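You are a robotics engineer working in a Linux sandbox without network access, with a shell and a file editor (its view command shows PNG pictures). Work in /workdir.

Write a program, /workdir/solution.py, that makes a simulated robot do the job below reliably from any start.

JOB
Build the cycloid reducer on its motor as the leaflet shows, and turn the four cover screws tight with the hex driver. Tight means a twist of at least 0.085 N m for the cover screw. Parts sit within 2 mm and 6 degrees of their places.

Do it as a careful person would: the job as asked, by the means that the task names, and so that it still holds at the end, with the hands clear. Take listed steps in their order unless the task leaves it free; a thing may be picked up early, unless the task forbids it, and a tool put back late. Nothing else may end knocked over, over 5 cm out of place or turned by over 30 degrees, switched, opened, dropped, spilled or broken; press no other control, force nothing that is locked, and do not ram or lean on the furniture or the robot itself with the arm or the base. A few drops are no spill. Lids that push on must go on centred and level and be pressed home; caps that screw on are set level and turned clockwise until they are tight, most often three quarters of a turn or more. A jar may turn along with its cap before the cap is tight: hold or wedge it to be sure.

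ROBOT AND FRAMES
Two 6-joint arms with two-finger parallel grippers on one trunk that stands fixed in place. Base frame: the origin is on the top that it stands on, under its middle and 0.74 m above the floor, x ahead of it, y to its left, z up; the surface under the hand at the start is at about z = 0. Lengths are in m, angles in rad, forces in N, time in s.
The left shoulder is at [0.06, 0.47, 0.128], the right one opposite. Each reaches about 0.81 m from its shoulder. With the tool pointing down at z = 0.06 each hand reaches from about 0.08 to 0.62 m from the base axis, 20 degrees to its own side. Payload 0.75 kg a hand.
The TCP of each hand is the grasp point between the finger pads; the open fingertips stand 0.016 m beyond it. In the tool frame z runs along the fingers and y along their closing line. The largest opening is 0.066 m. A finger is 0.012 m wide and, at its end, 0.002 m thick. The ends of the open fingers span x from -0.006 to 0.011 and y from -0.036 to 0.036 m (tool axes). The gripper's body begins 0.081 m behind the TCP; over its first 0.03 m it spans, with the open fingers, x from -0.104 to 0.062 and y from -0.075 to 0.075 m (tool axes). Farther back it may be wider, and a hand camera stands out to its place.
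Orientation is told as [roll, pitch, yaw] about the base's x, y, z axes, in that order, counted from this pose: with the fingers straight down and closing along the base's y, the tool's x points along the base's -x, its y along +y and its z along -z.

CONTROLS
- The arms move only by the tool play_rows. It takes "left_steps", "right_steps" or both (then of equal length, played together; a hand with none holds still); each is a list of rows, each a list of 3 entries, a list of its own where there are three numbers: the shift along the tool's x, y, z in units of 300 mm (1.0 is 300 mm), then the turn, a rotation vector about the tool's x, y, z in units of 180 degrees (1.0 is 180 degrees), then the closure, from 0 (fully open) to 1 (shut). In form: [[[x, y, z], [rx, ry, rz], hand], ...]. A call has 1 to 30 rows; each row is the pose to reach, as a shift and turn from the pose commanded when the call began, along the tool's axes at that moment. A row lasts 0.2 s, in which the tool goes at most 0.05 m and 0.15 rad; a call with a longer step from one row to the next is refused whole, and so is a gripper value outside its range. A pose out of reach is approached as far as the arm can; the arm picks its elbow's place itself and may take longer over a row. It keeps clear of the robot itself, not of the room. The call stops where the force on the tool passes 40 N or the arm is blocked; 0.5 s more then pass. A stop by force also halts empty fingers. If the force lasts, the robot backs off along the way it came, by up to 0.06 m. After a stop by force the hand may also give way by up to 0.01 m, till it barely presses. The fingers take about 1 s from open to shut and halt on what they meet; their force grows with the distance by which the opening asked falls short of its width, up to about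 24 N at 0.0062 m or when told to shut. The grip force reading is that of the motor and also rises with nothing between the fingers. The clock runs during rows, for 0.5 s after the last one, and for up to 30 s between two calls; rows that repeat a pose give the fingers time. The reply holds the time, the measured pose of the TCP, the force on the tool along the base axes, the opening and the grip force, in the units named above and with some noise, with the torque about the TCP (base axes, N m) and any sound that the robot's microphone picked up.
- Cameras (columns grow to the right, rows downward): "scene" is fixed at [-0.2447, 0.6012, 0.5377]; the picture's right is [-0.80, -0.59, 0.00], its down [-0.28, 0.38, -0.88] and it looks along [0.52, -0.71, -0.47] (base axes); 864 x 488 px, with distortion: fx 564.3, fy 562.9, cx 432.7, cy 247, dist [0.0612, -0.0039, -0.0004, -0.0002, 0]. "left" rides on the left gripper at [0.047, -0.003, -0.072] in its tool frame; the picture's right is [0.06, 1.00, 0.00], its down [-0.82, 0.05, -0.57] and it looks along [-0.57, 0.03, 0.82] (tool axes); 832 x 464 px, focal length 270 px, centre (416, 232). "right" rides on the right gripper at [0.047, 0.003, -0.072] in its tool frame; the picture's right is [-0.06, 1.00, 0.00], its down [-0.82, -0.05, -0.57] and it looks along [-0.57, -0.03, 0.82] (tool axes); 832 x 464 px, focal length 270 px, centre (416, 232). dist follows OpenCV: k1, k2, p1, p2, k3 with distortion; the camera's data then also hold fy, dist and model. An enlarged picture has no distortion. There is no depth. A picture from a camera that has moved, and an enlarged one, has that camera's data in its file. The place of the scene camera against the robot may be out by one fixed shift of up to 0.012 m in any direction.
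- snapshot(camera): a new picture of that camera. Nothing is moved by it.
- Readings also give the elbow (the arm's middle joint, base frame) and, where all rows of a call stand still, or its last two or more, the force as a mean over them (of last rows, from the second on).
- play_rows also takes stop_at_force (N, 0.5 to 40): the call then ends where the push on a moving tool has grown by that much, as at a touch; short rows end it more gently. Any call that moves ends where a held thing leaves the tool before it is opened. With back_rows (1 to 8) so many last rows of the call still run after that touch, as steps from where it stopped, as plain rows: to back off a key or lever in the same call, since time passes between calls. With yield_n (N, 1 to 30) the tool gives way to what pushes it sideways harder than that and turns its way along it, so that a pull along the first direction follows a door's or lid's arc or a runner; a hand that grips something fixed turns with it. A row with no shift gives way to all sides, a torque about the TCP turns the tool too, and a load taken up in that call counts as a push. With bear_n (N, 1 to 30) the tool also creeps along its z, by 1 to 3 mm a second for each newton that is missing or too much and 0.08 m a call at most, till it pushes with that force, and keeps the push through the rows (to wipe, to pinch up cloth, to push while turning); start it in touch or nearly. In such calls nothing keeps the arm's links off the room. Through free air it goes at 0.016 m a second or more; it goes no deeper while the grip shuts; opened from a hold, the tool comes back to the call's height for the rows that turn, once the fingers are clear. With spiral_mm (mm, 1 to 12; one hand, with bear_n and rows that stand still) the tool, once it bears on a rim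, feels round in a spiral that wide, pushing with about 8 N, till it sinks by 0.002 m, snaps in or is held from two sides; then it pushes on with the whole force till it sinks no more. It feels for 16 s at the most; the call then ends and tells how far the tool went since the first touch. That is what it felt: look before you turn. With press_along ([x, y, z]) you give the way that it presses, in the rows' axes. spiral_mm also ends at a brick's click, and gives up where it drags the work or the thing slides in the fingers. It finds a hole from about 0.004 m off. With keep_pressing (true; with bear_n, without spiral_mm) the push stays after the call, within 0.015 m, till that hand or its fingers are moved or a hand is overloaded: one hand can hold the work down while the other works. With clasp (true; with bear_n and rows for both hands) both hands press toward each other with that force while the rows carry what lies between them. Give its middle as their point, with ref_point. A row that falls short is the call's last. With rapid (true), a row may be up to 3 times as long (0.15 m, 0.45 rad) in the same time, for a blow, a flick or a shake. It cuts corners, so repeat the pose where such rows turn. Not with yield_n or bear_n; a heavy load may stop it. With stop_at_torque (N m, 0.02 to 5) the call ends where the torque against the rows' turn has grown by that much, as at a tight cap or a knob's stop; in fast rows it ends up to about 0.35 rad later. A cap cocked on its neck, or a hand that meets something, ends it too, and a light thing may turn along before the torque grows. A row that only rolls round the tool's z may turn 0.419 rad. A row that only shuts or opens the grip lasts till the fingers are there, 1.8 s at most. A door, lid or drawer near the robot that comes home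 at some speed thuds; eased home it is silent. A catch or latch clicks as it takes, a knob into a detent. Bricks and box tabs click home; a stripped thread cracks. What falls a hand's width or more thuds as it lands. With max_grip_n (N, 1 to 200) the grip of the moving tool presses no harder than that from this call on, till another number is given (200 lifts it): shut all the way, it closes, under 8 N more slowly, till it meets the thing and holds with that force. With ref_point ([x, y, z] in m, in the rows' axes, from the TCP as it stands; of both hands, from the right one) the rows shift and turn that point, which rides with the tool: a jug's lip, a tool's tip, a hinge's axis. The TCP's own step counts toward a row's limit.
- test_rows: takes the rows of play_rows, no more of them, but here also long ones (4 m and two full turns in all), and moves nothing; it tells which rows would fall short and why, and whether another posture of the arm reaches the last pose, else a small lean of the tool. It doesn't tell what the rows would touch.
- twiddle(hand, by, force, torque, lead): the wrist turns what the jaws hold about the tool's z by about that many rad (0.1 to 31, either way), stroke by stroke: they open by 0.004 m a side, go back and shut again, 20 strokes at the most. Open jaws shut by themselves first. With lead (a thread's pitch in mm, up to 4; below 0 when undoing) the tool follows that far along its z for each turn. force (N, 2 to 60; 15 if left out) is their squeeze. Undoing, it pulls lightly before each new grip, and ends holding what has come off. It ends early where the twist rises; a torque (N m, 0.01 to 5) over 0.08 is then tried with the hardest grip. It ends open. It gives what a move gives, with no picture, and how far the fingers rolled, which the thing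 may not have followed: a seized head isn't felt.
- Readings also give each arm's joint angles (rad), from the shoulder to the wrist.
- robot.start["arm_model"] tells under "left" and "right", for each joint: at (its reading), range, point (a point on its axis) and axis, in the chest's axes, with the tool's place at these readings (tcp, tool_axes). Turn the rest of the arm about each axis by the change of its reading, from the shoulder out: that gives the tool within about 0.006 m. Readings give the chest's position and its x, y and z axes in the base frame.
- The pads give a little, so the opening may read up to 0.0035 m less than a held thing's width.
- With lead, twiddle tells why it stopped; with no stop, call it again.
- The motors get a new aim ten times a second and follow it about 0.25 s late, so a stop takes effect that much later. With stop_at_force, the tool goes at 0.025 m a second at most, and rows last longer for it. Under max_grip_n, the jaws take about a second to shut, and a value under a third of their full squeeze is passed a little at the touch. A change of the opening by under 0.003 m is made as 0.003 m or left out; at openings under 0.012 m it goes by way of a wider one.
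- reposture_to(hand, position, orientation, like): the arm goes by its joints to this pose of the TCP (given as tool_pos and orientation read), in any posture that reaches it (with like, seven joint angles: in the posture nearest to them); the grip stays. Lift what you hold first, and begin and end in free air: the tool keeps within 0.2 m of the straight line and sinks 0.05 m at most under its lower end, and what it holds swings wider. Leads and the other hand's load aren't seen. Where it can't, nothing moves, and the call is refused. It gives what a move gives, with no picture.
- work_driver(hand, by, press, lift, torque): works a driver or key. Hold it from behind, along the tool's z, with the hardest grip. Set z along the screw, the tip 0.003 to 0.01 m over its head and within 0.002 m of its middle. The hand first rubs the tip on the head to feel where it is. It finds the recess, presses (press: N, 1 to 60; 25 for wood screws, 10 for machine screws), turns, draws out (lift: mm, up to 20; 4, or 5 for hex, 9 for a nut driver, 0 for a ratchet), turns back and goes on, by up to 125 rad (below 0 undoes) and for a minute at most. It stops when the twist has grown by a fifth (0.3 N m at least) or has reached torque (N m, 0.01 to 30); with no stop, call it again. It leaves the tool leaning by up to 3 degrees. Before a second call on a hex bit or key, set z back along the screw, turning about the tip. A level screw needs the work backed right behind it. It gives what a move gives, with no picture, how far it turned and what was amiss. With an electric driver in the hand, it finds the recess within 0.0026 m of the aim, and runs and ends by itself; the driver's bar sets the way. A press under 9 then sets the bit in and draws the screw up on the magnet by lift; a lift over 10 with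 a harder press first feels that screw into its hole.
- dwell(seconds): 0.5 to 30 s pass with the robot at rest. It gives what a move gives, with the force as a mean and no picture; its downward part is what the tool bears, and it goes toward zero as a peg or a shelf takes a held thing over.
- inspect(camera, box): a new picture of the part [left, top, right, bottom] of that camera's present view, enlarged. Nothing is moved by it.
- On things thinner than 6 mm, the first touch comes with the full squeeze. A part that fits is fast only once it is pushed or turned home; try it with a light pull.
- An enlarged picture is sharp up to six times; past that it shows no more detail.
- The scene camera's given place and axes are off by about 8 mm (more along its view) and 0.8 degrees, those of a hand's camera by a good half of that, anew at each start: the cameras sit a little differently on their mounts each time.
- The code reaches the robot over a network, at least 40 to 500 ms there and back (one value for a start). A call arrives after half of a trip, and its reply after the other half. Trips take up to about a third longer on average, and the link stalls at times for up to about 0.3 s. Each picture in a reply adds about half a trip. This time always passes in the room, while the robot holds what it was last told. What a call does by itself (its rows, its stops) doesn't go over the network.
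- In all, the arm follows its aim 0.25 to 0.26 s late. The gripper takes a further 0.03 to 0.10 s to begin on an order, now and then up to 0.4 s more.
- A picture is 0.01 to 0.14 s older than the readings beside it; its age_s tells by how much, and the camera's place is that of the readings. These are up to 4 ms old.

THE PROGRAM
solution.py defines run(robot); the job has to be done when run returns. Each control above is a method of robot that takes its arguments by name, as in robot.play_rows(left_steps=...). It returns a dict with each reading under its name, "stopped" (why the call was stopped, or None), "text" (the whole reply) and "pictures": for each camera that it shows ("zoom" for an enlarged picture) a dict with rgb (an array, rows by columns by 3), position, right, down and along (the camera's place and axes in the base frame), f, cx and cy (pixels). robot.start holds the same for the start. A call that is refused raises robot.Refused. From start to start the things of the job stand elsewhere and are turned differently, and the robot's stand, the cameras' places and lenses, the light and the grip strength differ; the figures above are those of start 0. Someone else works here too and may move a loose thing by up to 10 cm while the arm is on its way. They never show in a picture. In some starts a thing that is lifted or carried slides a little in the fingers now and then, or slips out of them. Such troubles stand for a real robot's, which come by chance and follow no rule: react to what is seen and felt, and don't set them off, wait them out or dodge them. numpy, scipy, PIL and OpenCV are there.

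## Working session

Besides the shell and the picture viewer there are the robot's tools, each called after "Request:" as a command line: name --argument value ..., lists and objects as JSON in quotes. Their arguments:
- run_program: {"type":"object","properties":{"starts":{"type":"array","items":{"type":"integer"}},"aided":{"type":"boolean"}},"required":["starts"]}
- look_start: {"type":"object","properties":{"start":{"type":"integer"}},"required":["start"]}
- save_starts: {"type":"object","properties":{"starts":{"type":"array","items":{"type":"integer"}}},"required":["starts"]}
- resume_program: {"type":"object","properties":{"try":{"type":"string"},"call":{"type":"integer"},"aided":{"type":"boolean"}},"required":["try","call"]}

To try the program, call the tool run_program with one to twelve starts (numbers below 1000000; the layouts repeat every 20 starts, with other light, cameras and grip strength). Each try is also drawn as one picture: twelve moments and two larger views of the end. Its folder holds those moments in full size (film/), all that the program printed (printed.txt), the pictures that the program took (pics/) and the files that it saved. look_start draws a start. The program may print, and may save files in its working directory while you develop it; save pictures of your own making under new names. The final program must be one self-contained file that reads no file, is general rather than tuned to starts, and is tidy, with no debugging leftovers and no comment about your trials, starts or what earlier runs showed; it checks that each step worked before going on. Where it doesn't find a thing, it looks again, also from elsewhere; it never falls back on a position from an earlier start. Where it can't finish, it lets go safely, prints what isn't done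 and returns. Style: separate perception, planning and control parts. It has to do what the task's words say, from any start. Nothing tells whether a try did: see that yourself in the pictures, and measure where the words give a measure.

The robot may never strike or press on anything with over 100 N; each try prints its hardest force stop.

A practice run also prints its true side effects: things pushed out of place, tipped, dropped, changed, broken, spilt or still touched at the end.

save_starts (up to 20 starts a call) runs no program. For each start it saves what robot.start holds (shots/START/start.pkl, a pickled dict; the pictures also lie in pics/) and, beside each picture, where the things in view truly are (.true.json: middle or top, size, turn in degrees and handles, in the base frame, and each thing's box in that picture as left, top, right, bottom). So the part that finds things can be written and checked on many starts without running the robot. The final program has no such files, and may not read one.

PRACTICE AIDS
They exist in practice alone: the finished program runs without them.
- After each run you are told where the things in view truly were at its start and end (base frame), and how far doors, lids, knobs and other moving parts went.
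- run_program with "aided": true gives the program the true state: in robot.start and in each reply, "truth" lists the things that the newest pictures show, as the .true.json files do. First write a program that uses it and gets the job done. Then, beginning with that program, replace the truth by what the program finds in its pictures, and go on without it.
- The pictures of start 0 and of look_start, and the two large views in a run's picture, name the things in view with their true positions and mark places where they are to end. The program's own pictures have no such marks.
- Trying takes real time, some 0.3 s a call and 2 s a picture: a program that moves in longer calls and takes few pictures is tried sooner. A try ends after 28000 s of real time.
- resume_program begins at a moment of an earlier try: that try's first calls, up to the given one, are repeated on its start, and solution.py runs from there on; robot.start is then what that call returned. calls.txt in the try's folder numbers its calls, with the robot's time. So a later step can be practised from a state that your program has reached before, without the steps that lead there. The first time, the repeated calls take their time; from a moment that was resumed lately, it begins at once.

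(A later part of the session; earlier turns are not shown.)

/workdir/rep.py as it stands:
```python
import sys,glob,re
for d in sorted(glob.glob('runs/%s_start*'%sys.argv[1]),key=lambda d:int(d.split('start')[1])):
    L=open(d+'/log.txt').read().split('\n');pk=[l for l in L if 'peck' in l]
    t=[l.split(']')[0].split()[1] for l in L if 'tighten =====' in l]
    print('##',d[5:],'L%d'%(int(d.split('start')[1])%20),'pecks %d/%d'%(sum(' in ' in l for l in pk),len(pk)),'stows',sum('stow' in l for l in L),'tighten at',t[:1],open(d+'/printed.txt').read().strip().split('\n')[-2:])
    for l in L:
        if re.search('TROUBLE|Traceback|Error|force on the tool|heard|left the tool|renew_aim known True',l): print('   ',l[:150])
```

Request:
run_program --starts '[162,164,167,169,170,171,173,174]' --aided true

```text
start 162: the program ran to its end; ended at 4066 s after 2165 calls; force stops 0; side effects: none; picture: runs/075_start162/film.png
truly, at the start (base frame, m): ring roller middle [0.328, 0.356, 0.008], turned 152.0 degrees; ring roller middle [0.417, 0.232, 0.008], turned 163.0 degrees; ring roller middle [0.315, 0.125, 0.008], turned -12.0 degrees; ring roller middle [0.261, -0.049, 0.008], turned 7.0 degrees; ring roller middle [0.382, -0.228, 0.008], turned -144.0 degrees; ring roller middle [0.267, -0.126, 0.008], turned -146.0 degrees; ring roller middle [0.371, 0.281, 0.008], turned -108.0 degrees; eccentric cam middle [0.31, 0.203, 0.009], turned -179.0 degrees; cycloid disc middle [0.127, 0.084, 0.009], turned -112.0 degrees; output flange middle [0.434, 0.138, 0.025], turned 82.0 degrees; output bearing middle [0.461, -0.148, 0.006], turned 51.0 degrees; reducer cover middle [0.386, -0.392, 0.01], turned -46.0 degrees; cover screw middle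 [0.482, -0.204, 0.004], turned 140.0 degrees; cover screw middle [0.229, -0.062, 0.004], turned -158.0 degrees; cover screw middle [0.387, -0.155, 0.004], turned 91.0 degrees; cover screw middle [0.187, -0.133, 0.004], turned 137.0 degrees
truly, at the end (base frame, m): ring roller middle [0.335, -0.057, 0.068], turned -177.0 degrees; ring roller middle [0.351, 0.01, 0.068], turned 131.0 degrees; ring roller middle [0.389, 0.01, 0.068], turned 4.0 degrees; ring roller middle [0.37, -0.074, 0.068], turned -8.0 degrees; ring roller middle [0.413, -0.02, 0.068], turned -24.0 degrees; ring roller middle [0.405, -0.057, 0.068], turned -161.0 degrees; ring roller middle [0.327, -0.02, 0.068], turned -136.0 degrees; eccentric cam middle [0.37, -0.033, 0.069], turned -90.0 degrees; cycloid disc middle [0.37, -0.033, 0.069], turned -150.0 degrees; output flange middle [0.37, -0.03, 0.086], turned 90.0 degrees; output bearing middle [0.37, -0.03, 0.088], turned 65.0 degrees; reducer cover middle [0.37, -0.029, 0.096], turned 0.0 degrees; cover screw middle [0.318, 0.022, 0.088], turned 140.0 degrees; cover screw middle [0.318, -0.082, 0.088], turned -104.0 degrees; cover screw middle [0.422, -0.082, 0.088], turned 150.0 degrees; cover screw middle [0.422, 0.022, 0.088], turned -99.0 degrees
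Trying again, since the screw has turned in the fingers
Trying again, since the screw is not under the fingers
The reducer is built and its screws are tight.
calls 2165 sim 4066 real 4781 troubles 2

start 164: the program ran to its end; ended at 3671 s after 2006 calls; force stops 0; side effects: none; picture: runs/075_start164/film.png
truly, at the start (base frame, m): ring roller middle [0.19, 0.11, 0.008], turned -22.0 degrees; ring roller middle [0.413, 0.095, 0.008], turned -92.0 degrees; ring roller middle [0.299, 0.115, 0.008], turned 10.0 degrees; ring roller middle [0.353, 0.138, 0.008], turned 112.0 degrees; ring roller middle [0.354, 0.086, 0.008], turned 127.0 degrees; ring roller middle [0.114, 0.245, 0.008], turned 26.0 degrees; ring roller middle [0.126, 0.017, 0.008], turned -147.0 degrees; eccentric cam middle [0.236, -0.097, 0.009], turned 39.0 degrees; cycloid disc middle [0.265, 0.275, 0.009], turned 61.0 degrees; output flange middle [0.439, 0.329, 0.025], turned -103.0 degrees; output bearing middle [0.131, -0.209, 0.006], turned 128.0 degrees; reducer cover middle [0.315, -0.414, 0.01], turned 98.0 degrees; cover screw middle [0.086, -0.343, 0.004], turned -143.0 degrees; cover screw middle [0.141, -0.025, 0.004], turned 125.0 degrees; cover screw middle [0.402, -0.318, 0.004], turned -127.0 degrees; cover screw middle [0.29, -0.319, 0.004], turned -170.0 degrees
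truly, at the end (base frame, m): ring roller middle [0.355, -0.057, 0.068], turned 8.0 degrees; ring roller middle [0.339, 0.01, 0.068], turned -106.0 degrees; ring roller middle [0.277, -0.02, 0.068], turned -5.0 degrees; ring roller middle [0.301, 0.01, 0.068], turned 94.0 degrees; ring roller middle [0.363, -0.02, 0.068], turned 127.0 degrees; ring roller middle [0.286, -0.058, 0.068], turned -13.0 degrees; ring roller middle [0.32, -0.074, 0.068], turned 177.0 degrees; cycloid disc middle [0.32, -0.033, 0.069], turned 30.0 degrees; output flange middle [0.32, -0.03, 0.086], turned -149.0 degrees; output bearing middle [0.32, -0.03, 0.088], turned 114.0 degrees; reducer cover middle [0.32, -0.03, 0.096], turned -180.0 degrees; cover screw middle [0.268, 0.022, 0.088], turned -169.0 degrees; cover screw middle [0.372, 0.022, 0.088], turned -76.0 degrees; cover screw middle [0.372, -0.082, 0.088], turned 170.0 degrees; cover screw middle [0.268, -0.082, 0.088], turned -70.0 degrees; stubby hex driver middle [0.284, -0.255, 0.067], turned -89.0 degrees
Trying again, since the roller is not under the fingers
Trying again, since stopped in row 7 (right hand): the held thing left the tool; the commanded pose is now the measured one
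The reducer is built and its screws are tight.
calls 2006 sim 3671 real 4521 troubles 2

start 167: the program ran to its end; ended at 4699 s after 2927 calls; force stops 0; side effects: none; picture: runs/075_start167/film.png
truly, at the start (base frame, m): ring roller middle [0.289, 0.204, 0.008], turned 95.0 degrees; ring roller middle [0.105, 0.031, 0.008], turned 150.0 degrees; ring roller middle [0.254, 0.285, 0.008], turned 132.0 degrees; ring roller middle [0.25, 0.156, 0.008], turned -78.0 degrees; ring roller middle [0.197, -0.041, 0.008], turned 46.0 degrees; ring roller middle [0.399, 0.146, 0.008], turned -45.0 degrees; ring roller middle [0.218, 0.205, 0.008], turned -95.0 degrees; eccentric cam middle [0.175, 0.303, 0.009], turned 152.0 degrees; cycloid disc middle [0.36, 0.274, 0.009], turned -89.0 degrees; output flange middle [0.18, 0.121, 0.025], turned -137.0 degrees; output bearing middle [0.403, -0.098, 0.006], turned -155.0 degrees; reducer cover middle [0.366, -0.41, 0.01], turned -76.0 degrees; cover screw middle [0.342, -0.152, 0.004], turned 65.0 degrees; cover screw middle [0.145, -0.05, 0.004], turned -11.0 degrees; cover screw middle [0.451, -0.193, 0.004], turned 16.0 degrees; cover screw middle [0.262, -0.106, 0.004], turned -166.0 degrees
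truly, at the end (base frame, m): ring roller middle [0.301, 0.06, 0.068], turned 81.0 degrees; ring roller middle [0.32, -0.024, 0.068], turned 121.0 degrees; ring roller middle [0.286, -0.007, 0.068], turned 109.0 degrees; ring roller middle [0.339, 0.06, 0.068], turned -78.0 degrees; ring roller middle [0.355, -0.007, 0.068], turned 33.0 degrees; ring roller middle [0.363, 0.03, 0.068], turned -62.0 degrees; ring roller middle [0.277, 0.03, 0.068], turned -95.0 degrees; cycloid disc middle [0.319, 0.017, 0.069], turned -90.0 degrees; output flange middle [0.32, 0.02, 0.086], turned -150.0 degrees; output bearing middle [0.32, 0.02, 0.088], turned -155.0 degrees; reducer cover middle [0.32, 0.02, 0.096], turned 0.0 degrees; cover screw middle [0.372, 0.072, 0.088], turned -171.0 degrees; cover screw middle [0.372, -0.032, 0.088], turned -97.0 degrees; cover screw middle [0.268, 0.072, 0.088], turned -43.0 degrees; cover screw middle [0.268, -0.032, 0.088], turned 131.0 degrees; stubby hex driver middle [0.286, -0.206, 0.067], turned 35.0 degrees
Trying again, since the screw is not where it was seen
The reducer is built and its screws are tight.
calls 2927 sim 4698 real 5601 troubles 1

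start 169: the program ran to its end; ended at 1089 s after 761 calls; force stops 0; side effects: none; picture: runs/075_start169/film.png
truly, at the start (base frame, m): ring roller middle [0.629, 0.223, 0.008], turned -172.0 degrees; ring roller middle [0.245, 0.246, 0.008], turned 153.0 degrees; ring roller middle [0.269, 0.293, 0.008], turned 34.0 degrees; ring roller middle [0.304, 0.147, 0.008], turned 169.0 degrees; ring roller middle [0.369, 0.141, 0.008], turned 142.0 degrees; ring roller middle [0.325, 0.108, 0.008], turned -157.0 degrees; ring roller middle [0.198, 0.163, 0.008], turned 55.0 degrees; eccentric cam middle [0.407, -0.168, 0.009], turned -113.0 degrees; cycloid disc middle [0.438, 0.245, 0.009], turned -23.0 degrees; output flange middle [0.313, 0.228, 0.025], turned -157.0 degrees; output bearing middle [0.206, -0.085, 0.006], turned 54.0 degrees; reducer cover middle [0.383, -0.379, 0.01], turned -171.0 degrees; cover screw middle [0.198, 0.084, 0.004], turned 159.0 degrees; cover screw middle [0.141, 0.014, 0.004], turned -81.0 degrees; cover screw middle [0.173, -0.38, 0.004], turned 179.0 degrees; cover screw middle [0.263, -0.028, 0.004], turned 141.0 degrees
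truly, at the end (base frame, m): ring roller middle [0.335, -0.057, 0.068], turned 163.0 degrees; ring roller middle [0.351, 0.01, 0.068], turned 136.0 degrees; ring roller middle [0.327, -0.02, 0.068], turned -10.0 degrees; ring roller middle [0.413, -0.02, 0.068], turned 80.0 degrees; ring roller middle [0.405, -0.057, 0.068], turned 172.0 degrees; ring roller middle [0.37, -0.074, 0.068], turned 155.0 degrees; ring roller middle [0.389, 0.01, 0.068], turned 54.0 degrees; eccentric cam middle [0.37, -0.033, 0.069], turned -91.0 degrees; cycloid disc middle [0.37, -0.033, 0.069], turned -93.0 degrees; output flange middle [0.336, 0.09, 0.023], turned -167.0 degrees; output bearing middle [0.206, -0.085, 0.006], turned 54.0 degrees; reducer cover middle [0.383, -0.379, 0.01], turned -171.0 degrees; cover screw middle [0.198, 0.084, 0.004], turned 159.0 degrees; cover screw middle [0.141, 0.014, 0.004], turned -81.0 degrees; cover screw middle [0.173, -0.38, 0.004], turned 179.0 degrees; cover screw middle [0.263, -0.028, 0.004], turned 141.0 degrees
Trying again, since the roller is not under the fingers
Trying again, since stopped in row 5 (left hand): the held thing left the tool; the commanded pose is now the measured one
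Trying again, since stopped in row 5 (left hand): the held thing left the tool; the commanded pose is now the measured one
Trying again, since stopped in row 5 (left hand): the held thing left the tool; the commanded pose is now the measured one
Trying again, since the flange is not where it was seen
Trying again, since no clear view of the flange
Trying again, since the flange is not where it was seen
Trying again, since the flange is not where it was seen
Trying again, since the flange is not where it was seen
Trying again, since no clear view of the flange
Trying again, since the flange is not where it was seen
Not done: flange: 1 of 1 not fitted; bearing: 1 of 1 not fitted; cover: 1 of 1 not fitted; screw: 4 of 4 not fitted; screw: 4 of 4 not tight
calls 761 sim 1089 real 1040 troubles 11

start 170: the program ran to its end; ended at 2900 s after 1701 calls; force stops 0; side effects: none; picture: runs/075_start170/film.png
truly, at the start (base frame, m): ring roller middle [0.258, 0.071, 0.008], turned 151.0 degrees; ring roller middle [0.192, 0.027, 0.008], turned 114.0 degrees; ring roller middle [0.139, 0.117, 0.008], turned 128.0 degrees; ring roller middle [0.443, 0.011, 0.008], turned 64.0 degrees; ring roller middle [0.554, 0.188, 0.008], turned 94.0 degrees; ring roller middle [0.027, 0.188, 0.008], turned 22.0 degrees; ring roller middle [0.077, -0.01, 0.008], turned -15.0 degrees; eccentric cam middle [0.146, 0.017, 0.009], turned -24.0 degrees; cycloid disc middle [0.291, 0.156, 0.009], turned -3.0 degrees; output flange middle [0.397, 0.104, 0.025], turned 178.0 degrees; output bearing middle [0.178, -0.107, 0.006], turned 26.0 degrees; reducer cover middle [0.415, -0.408, 0.01], turned -18.0 degrees; cover screw middle [0.451, -0.159, 0.004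], turned -47.0 degrees; cover screw middle [0.308, -0.44, 0.004], turned -26.0 degrees; cover screw middle [0.346, -0.247, 0.004], turned 27.0 degrees; cover screw middle [0.359, -0.203, 0.004], turned 99.0 degrees
truly, at the end (base frame, m): ring roller middle [0.354, -0.107, 0.068], turned 106.0 degrees; ring roller middle [0.32, -0.124, 0.068], turned 84.0 degrees; ring roller middle [0.363, -0.07, 0.068], turned 99.0 degrees; ring roller middle [0.277, -0.07, 0.068], turned 49.0 degrees; ring roller middle [0.286, -0.107, 0.068], turned 48.0 degrees; ring roller middle [0.339, -0.04, 0.068], turned 42.0 degrees; cycloid disc middle [0.32, -0.082, 0.069], turned 91.0 degrees; output flange middle [0.32, -0.08, 0.086], turned 150.0 degrees; output bearing middle [0.32, -0.08, 0.088], turned 12.0 degrees; reducer cover middle [0.32, -0.08, 0.096], turned 0.0 degrees; cover screw middle [0.372, -0.028, 0.088], turned 5.0 degrees; cover screw middle [0.372, -0.132, 0.088], turned 157.0 degrees; cover screw middle [0.268, -0.132, 0.088], turned 120.0 degrees; cover screw middle [0.268, -0.028, 0.088], turned 123.0 degrees; stubby hex driver middle [0.285, -0.305, 0.067], turned -31.0 degrees
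The reducer is built and its screws are tight.
calls 1701 sim 2900 real 3774 troubles 0

start 171: the program ran to its end; ended at 3503 s after 2256 calls; force stops 0; side effects: none; picture: runs/075_start171/film.png
truly, at the start (base frame, m): ring roller middle [0.469, 0.272, 0.008], turned -136.0 degrees; ring roller middle [0.447, 0.039, 0.008], turned 75.0 degrees; ring roller middle [0.243, 0.367, 0.008], turned -176.0 degrees; ring roller middle [0.452, 0.187, 0.008], turned 180.0 degrees; ring roller middle [0.276, 0.249, 0.008], turned 38.0 degrees; ring roller middle [0.315, 0.134, 0.008], turned -160.0 degrees; ring roller middle [0.301, 0.17, 0.008], turned -98.0 degrees; eccentric cam middle [0.442, -0.011, 0.009], turned 97.0 degrees; cycloid disc middle [0.453, 0.346, 0.009], turned -104.0 degrees; output flange middle [0.388, 0.219, 0.025], turned 176.0 degrees; output bearing middle [0.424, 0.138, 0.006], turned 175.0 degrees; reducer cover middle [0.303, -0.354, 0.01], turned 3.0 degrees; cover screw middle [0.122, -0.34, 0.004], turned -120.0 degrees; cover screw middle [0.221, -0.055, 0.004], turned -66.0 degrees; cover screw middle [0.372, -0.102, 0.004], turned 83.0 degrees; stubby hex driver middle [0.285, -0.205, 0.067], turned -90.0 degrees
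truly, at the end (base frame, m): ring roller middle [0.363, 0.03, 0.068], turned -163.0 degrees; ring roller middle [0.32, -0.024, 0.068], turned 59.0 degrees; ring roller middle [0.286, -0.008, 0.068], turned 153.0 degrees; ring roller middle [0.355, -0.007, 0.068], turned 151.0 degrees; ring roller middle [0.277, 0.03, 0.068], turned 23.0 degrees; ring roller middle [0.339, 0.06, 0.068], turned -160.0 degrees; ring roller middle [0.301, 0.06, 0.068], turned -114.0 degrees; cycloid disc middle [0.32, 0.018, 0.069], turned -149.0 degrees; output flange middle [0.32, 0.02, 0.086], turned 150.0 degrees; output bearing middle [0.32, 0.02, 0.088], turned 159.0 degrees; reducer cover middle [0.32, 0.021, 0.096], turned 0.0 degrees; cover screw middle [0.372, 0.072, 0.088], turned -147.0 degrees; cover screw middle [0.372, -0.032, 0.088], turned 11.0 degrees; cover screw middle [0.268, -0.032, 0.088], turned -98.0 degrees; cover screw middle [0.268, 0.072, 0.088], turned -152.0 degrees; stubby hex driver middle [0.285, -0.205, 0.067], turned -90.0 degrees
Trying again, since the screw is not on its seat
The reducer is built and its screws are tight.
calls 2256 sim 3503 real 4794 troubles 1

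start 173: the program ran to its end; ended at 3107 s after 1899 calls; force stops 0; side effects: none; picture: runs/075_start173/film.png
truly, at the start (base frame, m): ring roller middle [0.228, 0.21, 0.008], turned -33.0 degrees; ring roller middle [0.084, 0.113, 0.008], turned 2.0 degrees; ring roller middle [0.178, 0.047, 0.008], turned 176.0 degrees; ring roller middle [0.119, 0.271, 0.008], turned -90.0 degrees; ring roller middle [0.099, 0.081, 0.008], turned -86.0 degrees; ring roller middle [0.149, 0.098, 0.008], turned -107.0 degrees; ring roller middle [0.445, 0.082, 0.008], turned 98.0 degrees; eccentric cam middle [0.283, 0.133, 0.009], turned 81.0 degrees; cycloid disc middle [0.207, 0.328, 0.009], turned -154.0 degrees; output flange middle [0.362, 0.207, 0.025], turned 126.0 degrees; output bearing middle [0.436, -0.081, 0.006], turned -104.0 degrees; reducer cover middle [0.471, -0.338, 0.01], turned -19.0 degrees; cover screw middle [0.335, -0.291, 0.004], turned 149.0 degrees; cover screw middle [0.111, 0.01, 0.004], turned -140.0 degrees; cover screw middle [0.334, -0.15, 0.004], turned 11.0 degrees; cover screw middle [0.104, -0.04, 0.004], turned 149.0 degrees
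truly, at the end (base frame, m): ring roller middle [0.277, 0.03, 0.068], turned -46.0 degrees; ring roller middle [0.301, 0.06, 0.068], turned 32.0 degrees; ring roller middle [0.32, -0.024, 0.068], turned 162.0 degrees; ring roller middle [0.286, -0.007, 0.068], turned -75.0 degrees; ring roller middle [0.339, 0.06, 0.068], turned -93.0 degrees; ring roller middle [0.354, -0.007, 0.068], turned 82.0 degrees; eccentric cam middle [0.32, 0.017, 0.069], turned -88.0 degrees; cycloid disc middle [0.32, 0.017, 0.069], turned -150.0 degrees; output flange middle [0.32, 0.02, 0.086], turned 90.0 degrees; output bearing middle [0.32, 0.021, 0.088], turned -89.0 degrees; reducer cover middle [0.32, 0.02, 0.096], turned 0.0 degrees; cover screw middle [0.372, 0.072, 0.088], turned -95.0 degrees; cover screw middle [0.372, -0.032, 0.088], turned -180.0 degrees; cover screw middle [0.268, 0.072, 0.088], turned -178.0 degrees; cover screw middle [0.268, -0.032, 0.088], turned -37.0 degrees; stubby hex driver middle [0.286, -0.204, 0.067], turned -29.0 degrees
The reducer is built and its screws are tight.
calls 1899 sim 3107 real 4016 troubles 0

start 174: the program ran to its end; ended at 2905 s after 1903 calls; force stops 1, the hardest at 40 N; side effects: cy driver is still touched; picture: runs/075_start174/film.png
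truly, at the start (base frame, m): ring roller middle [0.339, 0.122, 0.008], turned -90.0 degrees; ring roller middle [0.339, 0.187, 0.008], turned 104.0 degrees; ring roller middle [0.252, 0.193, 0.008], turned 87.0 degrees; ring roller middle [0.297, 0.049, 0.008], turned -37.0 degrees; ring roller middle [0.215, -0.163, 0.008], turned -73.0 degrees; ring roller middle [0.202, 0.168, 0.008], turned 93.0 degrees; ring roller middle [0.082, 0.112, 0.008], turned 106.0 degrees; eccentric cam middle [0.426, -0.096, 0.009], turned 52.0 degrees; cycloid disc middle [0.302, 0.338, 0.009], turned 72.0 degrees; output flange middle [0.102, 0.22, 0.025], turned 98.0 degrees; output bearing middle [0.417, -0.308, 0.006], turned -143.0 degrees; reducer cover middle [0.442, -0.434, 0.01], turned 168.0 degrees; cover screw middle [0.243, -0.198, 0.004], turned -115.0 degrees; cover screw middle [0.356, -0.251, 0.004], turned -93.0 degrees; cover screw middle [0.002, -0.19, 0.004], turned -116.0 degrees; cover screw middle [0.171, -0.182, 0.004], turned -128.0 degrees
truly, at the end (base frame, m): ring roller middle [0.339, -0.04, 0.068], turned -104.0 degrees; ring roller middle [0.301, -0.04, 0.068], turned 117.0 degrees; ring roller middle [0.277, -0.07, 0.068], turned 86.0 degrees; ring roller middle [0.354, -0.107, 0.068], turned -6.0 degrees; ring roller middle [0.286, -0.107, 0.068], turned -40.0 degrees; ring roller middle [0.363, -0.07, 0.068], turned 75.0 degrees; eccentric cam middle [0.32, -0.083, 0.069], turned -90.0 degrees; cycloid disc middle [0.32, -0.083, 0.069], turned 150.0 degrees; output flange middle [0.32, -0.08, 0.086], turned -150.0 degrees; output bearing middle [0.32, -0.08, 0.088], turned -113.0 degrees; reducer cover middle [0.32, -0.079, 0.096],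 turned 180.0 degrees; cover screw middle [0.268, -0.132, 0.092], turned 142.0 degrees; cover screw middle [0.268, -0.028, 0.088], turned -2.0 degrees; cover screw middle [0.372, -0.132, 0.088], turned 178.0 degrees; cover screw middle [0.372, -0.028, 0.088], turned 4.0 degrees; stubby hex driver middle [0.306, -0.295, 0.123], turned -151.0 degrees
Trying again, since the fingers missed the roller
Trying again, since the driver does not go down in its stand
Trying again, since the driver does not lie in the fingers as it should
Trying again, since the driver does not lie in the fingers as it should
Trying again, since the driver does not lie in the fingers as it should
Trying again, since the driver does not lie in the fingers as it should
Trying again, since the driver does not lie in the fingers as it should
Trying again, since stopped in row 10 (right hand): the force on the tool passed its limit at 40 N (the readings are from after the stop); the commanded pose is now the measured one
Trying again, since the driver does not lie in the fingers as it should
Trying again, since the driver does not lie in the fingers as it should
Trying again, since the driver does not lie in the fingers as it should
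Trying again, since the driver does not lie in the fingers as it should
Trying again, since the driver does not lie in the fingers as it should
Trying again, since the driver does not lie in the fingers as it should
Trying again, since the driver does not lie in the fingers as it should
stopped by dev
calls 1903 sim 2905 real 3604 troubles 15
```

```bash
cd /workdir; python3 rep.py 075; sed -n '/===== flange/,$p' runs/075_start169/log.txt | cut -c1-190 | head -48
```

```text
## 075_start162 L2 pecks 89/113 stows 5 tighten at ['1411s'] ['The reducer is built and its screws are tight.', 'calls 2165 sim 4066 real 4781 troubles 2']
    [704 1216s] TROUBLE Trouble('the screw has turned in the fingers')
    [748 1298s] TROUBLE Trouble('the screw is not under the fingers')
## 075_start164 L4 pecks 80/121 stows 2 tighten at ['1377s'] ['The reducer is built and its screws are tight.', 'calls 2006 sim 3671 real 4521 troubles 2']
    [150 269s] TROUBLE Trouble('the roller is not under the fingers')
    [544 938s]  TEXT play_rows heard: thud | stopped in row 7 (right hand): the held thing left the tool; the commanded pose is now the measured one
    [544 938s] TROUBLE Stopped('stopped in row 7 (right hand): the held thing left the tool; the commanded pose is now the measured one')
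## 075_start167 L7 pecks 93/125 stows 15 tighten at ['1082s'] ['The reducer is built and its screws are tight.', 'calls 2927 sim 4698 real 5601 troubles 1']
    [529 766s] TROUBLE Trouble('the screw is not where it was seen')
    [2294 3594s]   renew_aim known True [ 4.3  2.8 -9.3  0.4 -0.1  0.2]
## 075_start169 L9 pecks 0/0 stows 1 tighten at [] ['Not done: flange: 1 of 1 not fitted; bearing: 1 of 1 not fitted; cover: 1 of 1 not fitted; screw: 4 of 4 not fitted; screw: 4 of 4 not tight', 'calls 761 sim 1089 real 1040 troubles 11']
    [73 123s] TROUBLE Trouble('the roller is not under the fingers')
    [463 671s]   TEXT play_rows stopped in row 5 (left hand): the held thing left the tool; the commanded pose is now the measured one
    [463 671s] TROUBLE Stopped('stopped in row 5 (left hand): the held thing left the tool; the commanded pose is now the measured one')
    [512 740s]   TEXT play_rows stopped in row 5 (left hand): the held thing left the tool; the commanded pose is now the measured one
    [512 740s] TROUBLE Stopped('stopped in row 5 (left hand): the held thing left the tool; the commanded pose is now the measured one')
    [561 810s]  TEXT play_rows stopped in row 5 (left hand): the held thing left the tool; the commanded pose is now the measured one
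    [561 810s] TROUBLE Stopped('stopped in row 5 (left hand): the held thing left the tool; the commanded pose is now the measured one')
    [593 852s] TROUBLE Trouble('the flange is not where it was seen')
    [619 884s] TROUBLE Trouble('no clear view of the flange')
    [647 925s] TROUBLE Trouble('the flange is not where it was seen')
    [676 968s] TROUBLE Trouble('the flange is not where it was seen')
    [705 1010s] TROUBLE Trouble('the flange is not where it was seen')
    [731 1042s] TROUBLE Trouble('no clear view of the flange')
    [758 1080s] TROUBLE Trouble('the flange is not where it was seen')
## 075_start170 L10 pecks 53/80 stows 2 tighten at ['1150s'] ['The reducer is built and its screws are tight.', 'calls 1701 sim 2900 real 3774 troubles 0']
## 075_start171 L11 pecks 110/148 stows 3 tighten at ['1156s'] ['The reducer is built and its screws are tight.', 'calls 2256 sim 3503 real 4794 troubles 1']
    [640 918s] TROUBLE Trouble('the screw is not on its seat')
## 075_start173 L13 pecks 110/127 stows 2 tighten at ['988s'] ['The reducer is built and its screws are tight.', 'calls 1899 sim 3107 real 4016 troubles 0']
## 075_start174 L14 pecks 41/94 stows 13 tighten at ['1076s'] ['stopped by dev', 'calls 1903 sim 2905 real 3604 troubles 15']
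    [292 408s] TROUBLE Trouble('the fingers missed the roller')
    [1195 1863s] TROUBLE Trouble('the driver does not go down in its stand')
    [1236 1925s] TROUBLE Trouble('the driver does not lie in the fingers as it should')
    [1521 2394s] TROUBLE Trouble('the driver does not lie in the fingers as it should')
    [1524 2402s] TROUBLE Trouble('the driver does not lie in the fingers as it should')
    [1544 2429s] TROUBLE Trouble('the driver does not lie in the fingers as it should')
    [1870 2830s] TROUBLE Trouble('the driver does not lie in the fingers as it should')
    [1881 2858s]    TEXT play_rows stopped in row 10 (right hand): the force on the tool passed its limit at 40 N (the readings are from after the stop); 
    [1881 2858s] TROUBLE Stopped('stopped in row 10 (right hand): the force on the tool passed its limit at 40 N (the readings are from after the stop); t
    [1885 2862s] TROUBLE Trouble('the driver does not lie in the fingers as it should')
    [1888 2869s] TROUBLE Trouble('the driver does not lie in the fingers as it should')
    [1891 2876s] TROUBLE Trouble('the driver does not lie in the fingers as it should')
    [1894 2884s] TROUBLE Trouble('the driver does not lie in the fingers as it should')
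    [1897 2890s] TROUBLE Trouble('the driver does not lie in the fingers as it should')
    [1900 2898s] TROUBLE Trouble('the driver does not lie in the fingers as it should')
    [1903 2905s] TROUBLE Trouble('the driver does not lie in the fingers as it should')
[443 642s] fit ===== flange 0
[447 650s]  072_fallen_flange 0.65/528 [ 0.8  0.2  0.3  0.4  0.3 -7.2] true-err [-11.5   2.8   0.3] yaw -0.2 tilt 0 0.1s
[447 650s]  take left flange at [301. 231.  25.] lean 24 cost 0.3
[450 654s]   073_resting_flange 0.81/406 [-0.4  0.  -0.2 -0.3  0.1  0. ] true-err [-12.    2.8   0.1] yaw -0.2 tilt 0 0.0s
[453 658s]   sink -> [ 1.   0.   0.2 -0.1  0.1  0.1] trim [-0.5 -1.4 -0.2]
[461 668s]   lower -> [ 1.  -0.2  0.2 -0.1 -0.1  0.1] F[0.4, -0.8, 3.3]
[463 671s]   TEXT play_rows stopped in row 5 (left hand): the held thing left the tool; the commanded pose is now the measured one
[463 671s] TROUBLE Stopped('stopped in row 5 (left hand): the held thing left the tool; the commanded pose is now the measured one')
[465 674s] renew_aim known False [-1.4  2.4 -5.   0.6  0.6  0.3]
[493 706s] find_parts -> {'flange': 1, 'bearing': 1, 'cover': 1, 'screw': 4}
[493 706s] fit ===== flange 0
[496 716s]  074_fallen_flange 0.60/549 [  0.3   1.5  -0.    0.4   0.5 -15.5] true-err [-11.    2.9  -0. ] yaw 0.6 tilt 0 0.1s
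[496 716s]  take left flange at [295. 230.  25.] lean 25 cost 0.3
[499 724s]   075_resting_flange 0.60/428 [-0.9 -0.2 -0.2 -0.8 -0.5  0. ] true-err [-11.9   2.8   0.1] yaw 0.5 tilt 0 0.0s
[502 728s]   sink -> [ 0.8 -0.7  0.3 -0.2 -0.  -0.1] trim [-0.3 -0.1  0.3]
[510 737s]   lower -> [ 0.9 -0.7 -0.1 -0.3 -0.2 -0.2] F[-1.1, 0.7, 1.4]
[512 740s]   TEXT play_rows stopped in row 5 (left hand): the held thing left the tool; the commanded pose is now the measured one
[512 740s] TROUBLE Stopped('stopped in row 5 (left hand): the held thing left the tool; the commanded pose is now the measured one')
[514 743s] renew_aim known False [-1.8  1.7 -5.   1.   0.8 -0. ]
[541 775s] find_parts -> {'flange': 1, 'bearing': 1, 'cover': 1, 'screw': 4}
[541 775s] fit ===== flange 0
[544 785s]  076_fallen_flange 0.61/547 [ -1.2   1.3   0.2   0.5   0.5 -16.5] true-err [-11.3   2.6   0.2] yaw 0.5 tilt 0 0.1s
[544 785s]  take left flange at [294. 230.  25.] lean 24 cost 0.3
[547 791s]   077_resting_flange 0.67/442 [-0.9 -0.3 -0.8 -0.4 -0.1 -0. ] true-err [-12.2   2.3  -0.4] yaw 0.5 tilt 0 0.0s
[550 795s]   sink -> [ 0.6  0.2  0.6  0.1 -0.2  0.3] trim [-0.1  0.1  0.2]
[558 805s]   lower -> [ 1.2 -0.3  0.1  0.1 -0.4  0.1] F[0.8, -1.5, 2.6]
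[560 807s]  take -> w 24.1
[561 810s]  TEXT play_rows stopped in row 5 (left hand): the held thing left the tool; the commanded pose is now the measured one
[561 810s] TROUBLE Stopped('stopped in row 5 (left hand): the held thing left the tool; the commanded pose is now the measured one')
[563 812s] renew_aim known False [-0.5  1.2 -5.9  0.7  0.6  0.2]
[591 848s] find_parts -> {'flange': 1, 'bearing': 1, 'cover': 1, 'screw': 4}
[591 848s] fit ===== flange 0
[593 852s]  078_fallen_flange 0.19/524 [  1.1  -3.7  -0.9  -0.   -0.1 -35.3] true-err [-6.1  3.5  1.1] yaw -18.3 tilt 121 0.1s
[593 852s] TROUBLE Trouble('the flange is not where it was seen')
[619 884s] find_parts -> {'flange': 1, 'bearing': 1, 'cover': 1, 'screw': 4}
[619 884s] fit ===== flange 0
[619 884s] TROUBLE Trouble('no clear view of the flange')
[644 916s] find_parts -> {'flange': 1, 'bearing': 1, 'cover': 1, 'screw': 4}
[644 916s] fit ===== flange 0
[647 925s]  079_fallen_flange 0.16/548 [-2.8 -8.2 -5.5  0.1 -0.  31.6] true-err [-10.7  -0.3  -3.5] yaw -11.4 tilt 121 0.1s
[647 925s] TROUBLE Trouble('the flange is not where it was seen')
[673 956s] find_parts -> {'flange': 1, 'bearing': 1, 'cover': 1, 'screw': 4}
[673 956s] fit ===== flange 0
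[676 968s]  080_fallen_flange 0.11/539 [ 4.2  4.9 -9.1 -0.1  0.1 19.1] true-err [-4.5 -1.4 -7.1] yaw -23.9 tilt 121 0.1s
[676 968s] TROUBLE Trouble('the flange is not where it was seen')
[702 1000s] find_parts -> {'flange': 1, 'bearing': 1, 'cover': 1, 'screw': 4}
[702 1000s] fit ===== flange 0
[705 1010s]  081_fallen_flange 0.17/544 [ 4.8 -3.9 -1.1 -0.2 -0.2 12.3] true-err [-3.2  4.3  0.9] yaw 29.3 tilt 121 0.1s
```

```bash
cd /workdir && for d in runs/075_start* runs/073_start14[0136]; do echo -n "${d:5} "; awk '/ take (left|right)/{k=$4" "$5} / take -> w/{printf "%s:%s ", substr(k,1,1) substr(k,index(k," ")+1,3), $NF}' $d/log.txt | cut -c1-150; echo; done; sed -n '/\[5[12][0-9] /,/\[57[0-9] /p' runs/075_start164/log.txt | cut -c1-160 | tail -14; ls runs/075_start169/film
```

```text
075_start162 rrol:12.4 rrol:12.6 rrol:12.6 lrol:12.4 lrol:12.4 lrol:12.4 lrol:12.4 lcam:23.0 rdis:30.6 lfla:23.7 rbea:40.9 rcov:50.8 rscr:8.7 rscr:9.0 rscr:8.7 lsc

075_start164 rrol:12.7 rrol:12.7 lrol:12.6 lrol:13.0 lrol:12.7 lrol:13.0 lrol:13.0 rcam:23.2 ldis:31.0 lfla:23.8 rbea:40.8 rcov:51.4 rcov:51.0 rscr:8.6 rscr:8.8 rs

075_start167 rrol:12.6 rrol:12.7 lrol:12.7 lrol:12.9 lrol:12.9 lrol:12.7 lrol:12.6 lcam:23.1 ldis:30.2 rfla:24.4 rbea:40.7 rcov:51.0 rscr:9.0 rscr:8.8 rscr:8.8 lsc

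075_start169 lrol:12.3 lrol:12.9 lrol:12.9 lrol:12.9 lrol:12.6 lrol:12.3 lrol:12.9 rcam:22.7 ldis:30.8 lfla:24.1 

075_start170 rrol:12.7 rrol:12.7 rrol:12.7 lrol:12.5 rrol:12.6 lrol:12.7 lrol:12.7 rcam:23.0 ldis:30.8 lfla:23.7 rbea:40.9 rcov:50.8 rscr:8.8 rscr:8.7 lscr:8.5 rsc

075_start171 lrol:13.0 lrol:12.6 lrol:12.6 lrol:13.0 lrol:13.0 lrol:12.6 lrol:12.6 rcam:23.0 lcam:23.0 ldis:31.0 lfla:23.8 lbea:41.0 rcov:51.1 lscr:8.6 rscr:8.6 rs

075_start173 rrol:12.8 lrol:12.6 lrol:12.8 lrol:12.6 lrol:12.8 lrol:12.6 lrol:12.8 lcam:23.0 ldis:30.8 lfla:24.1 rbea:41.0 rcov:50.8 rscr:8.7 rscr:8.7 rscr:8.7 rsc

075_start174 rrol:12.8 rrol:12.8 rrol:12.8 lrol:12.6 lrol:12.6 lrol:12.8 lrol:12.6 rcam:22.9 ldis:30.9 lfla:23.7 rbea:40.9 rcov:51.2 rscr:8.6 lscr:8.4 rscr:8.6 lsc

073_start140 rrol:12.5 rrol:12.5 rrol:12.5 lrol:12.5 lrol:12.8 lrol:12.8 lrol:12.8 rcam:22.9 rdis:29.9 lfla:24.1 rbea:40.6 rcov:51.3 rscr:8.7 rscr:8.4 rscr:8.4 rsc

073_start141 rrol:12.8 lrol:12.4 lrol:12.8 lrol:12.6 lrol:12.4 lrol:12.6 lrol:12.6 lcam:22.9 ldis:30.0 lfla:23.5 rbea:40.5 rcov:51.2 rscr:8.6 lscr:8.8 lscr:8.8 lsc

073_start143 rrol:12.9 lrol:12.7 lrol:12.8 lrol:12.5 lrol:12.6 lrol:12.5 lrol:12.5 lcam:22.9 ldis:30.9 lfla:24.2 rbea:40.9 rcov:50.9 lscr:8.7 rscr:8.5 rscr:8.7 lsc

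073_start146 rrol:12.7 rrol:12.4 lrol:12.4 lrol:12.7 lrol:12.7 lrol:12.4 lrol:12.7 lcam:22.9 ldis:30.7 lfla:24.1 rbea:40.6 rcov:50.8 rscr:8.7 lscr:8.9 rscr:8.5 lsc

[525 903s]   push -> [ 0.  -0.1  0.4 -0.   0.1 -0.1] F[5.6, 8.5, 34.5]
[526 905s]  press_home -> right
[527 905s]  083_placed_bearing 0.59/442 [-0.2 -0.4 -0.8  0.7  0.8  0. ] true-err [-3.2 -3.6 -1.1] tilt 0 0.8s
[527 905s] fit ===== cover 0
[530 912s]  084_fallen_cover 1.00/580 [ 2.3 -1.4  0.6  0.1 -0.3  1.2] true-err [-8.2 -2.7  0.6] yaw -0.8 tilt 0 0.1s
[530 912s]  take right cover at [ 307. -417.   11.] lean 0 cost 0.0
[533 919s]   085_resting_cover 0.83/528 [ 0.4 -0.5 -0.3  0.1 -0.  -0. ] true-err [-7.8 -3.2  0.4] yaw -0.8 tilt 0 0.0s
[536 924s]   sink -> [ 0.7 -1.  -0.1 -0.2 -0.   0.1] trim [-0.6 -0.5 -0.2]
[541 931s]   lower -> [-0.  -0.5  0.1 -0.1 -0.3  0. ] F[0.9, 0.2, 3.1]
[543 935s]  take -> w 51.4
[544 938s]  TEXT play_rows heard: thud | stopped in row 7 (right hand): the held thing left the tool; the commanded pose is now the measured one
[544 938s] TROUBLE Stopped('stopped in row 7 (right hand): the held thing left the tool; the commanded pose is now the measured one')
[546 941s] renew_aim known False [-0.2  0.  -3.  -0.2  0.7  0.1]
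[574 983s] find_parts -> {'cover': 1, 'screw': 4}
00_0s.png
01_34s.png
02_79s.png
03_123s.png
04_177s.png
05_247s.png
06_391s.png
07_538s.png
08_706s.png
09_827s.png
10_974s.png
11_1089s.png
```

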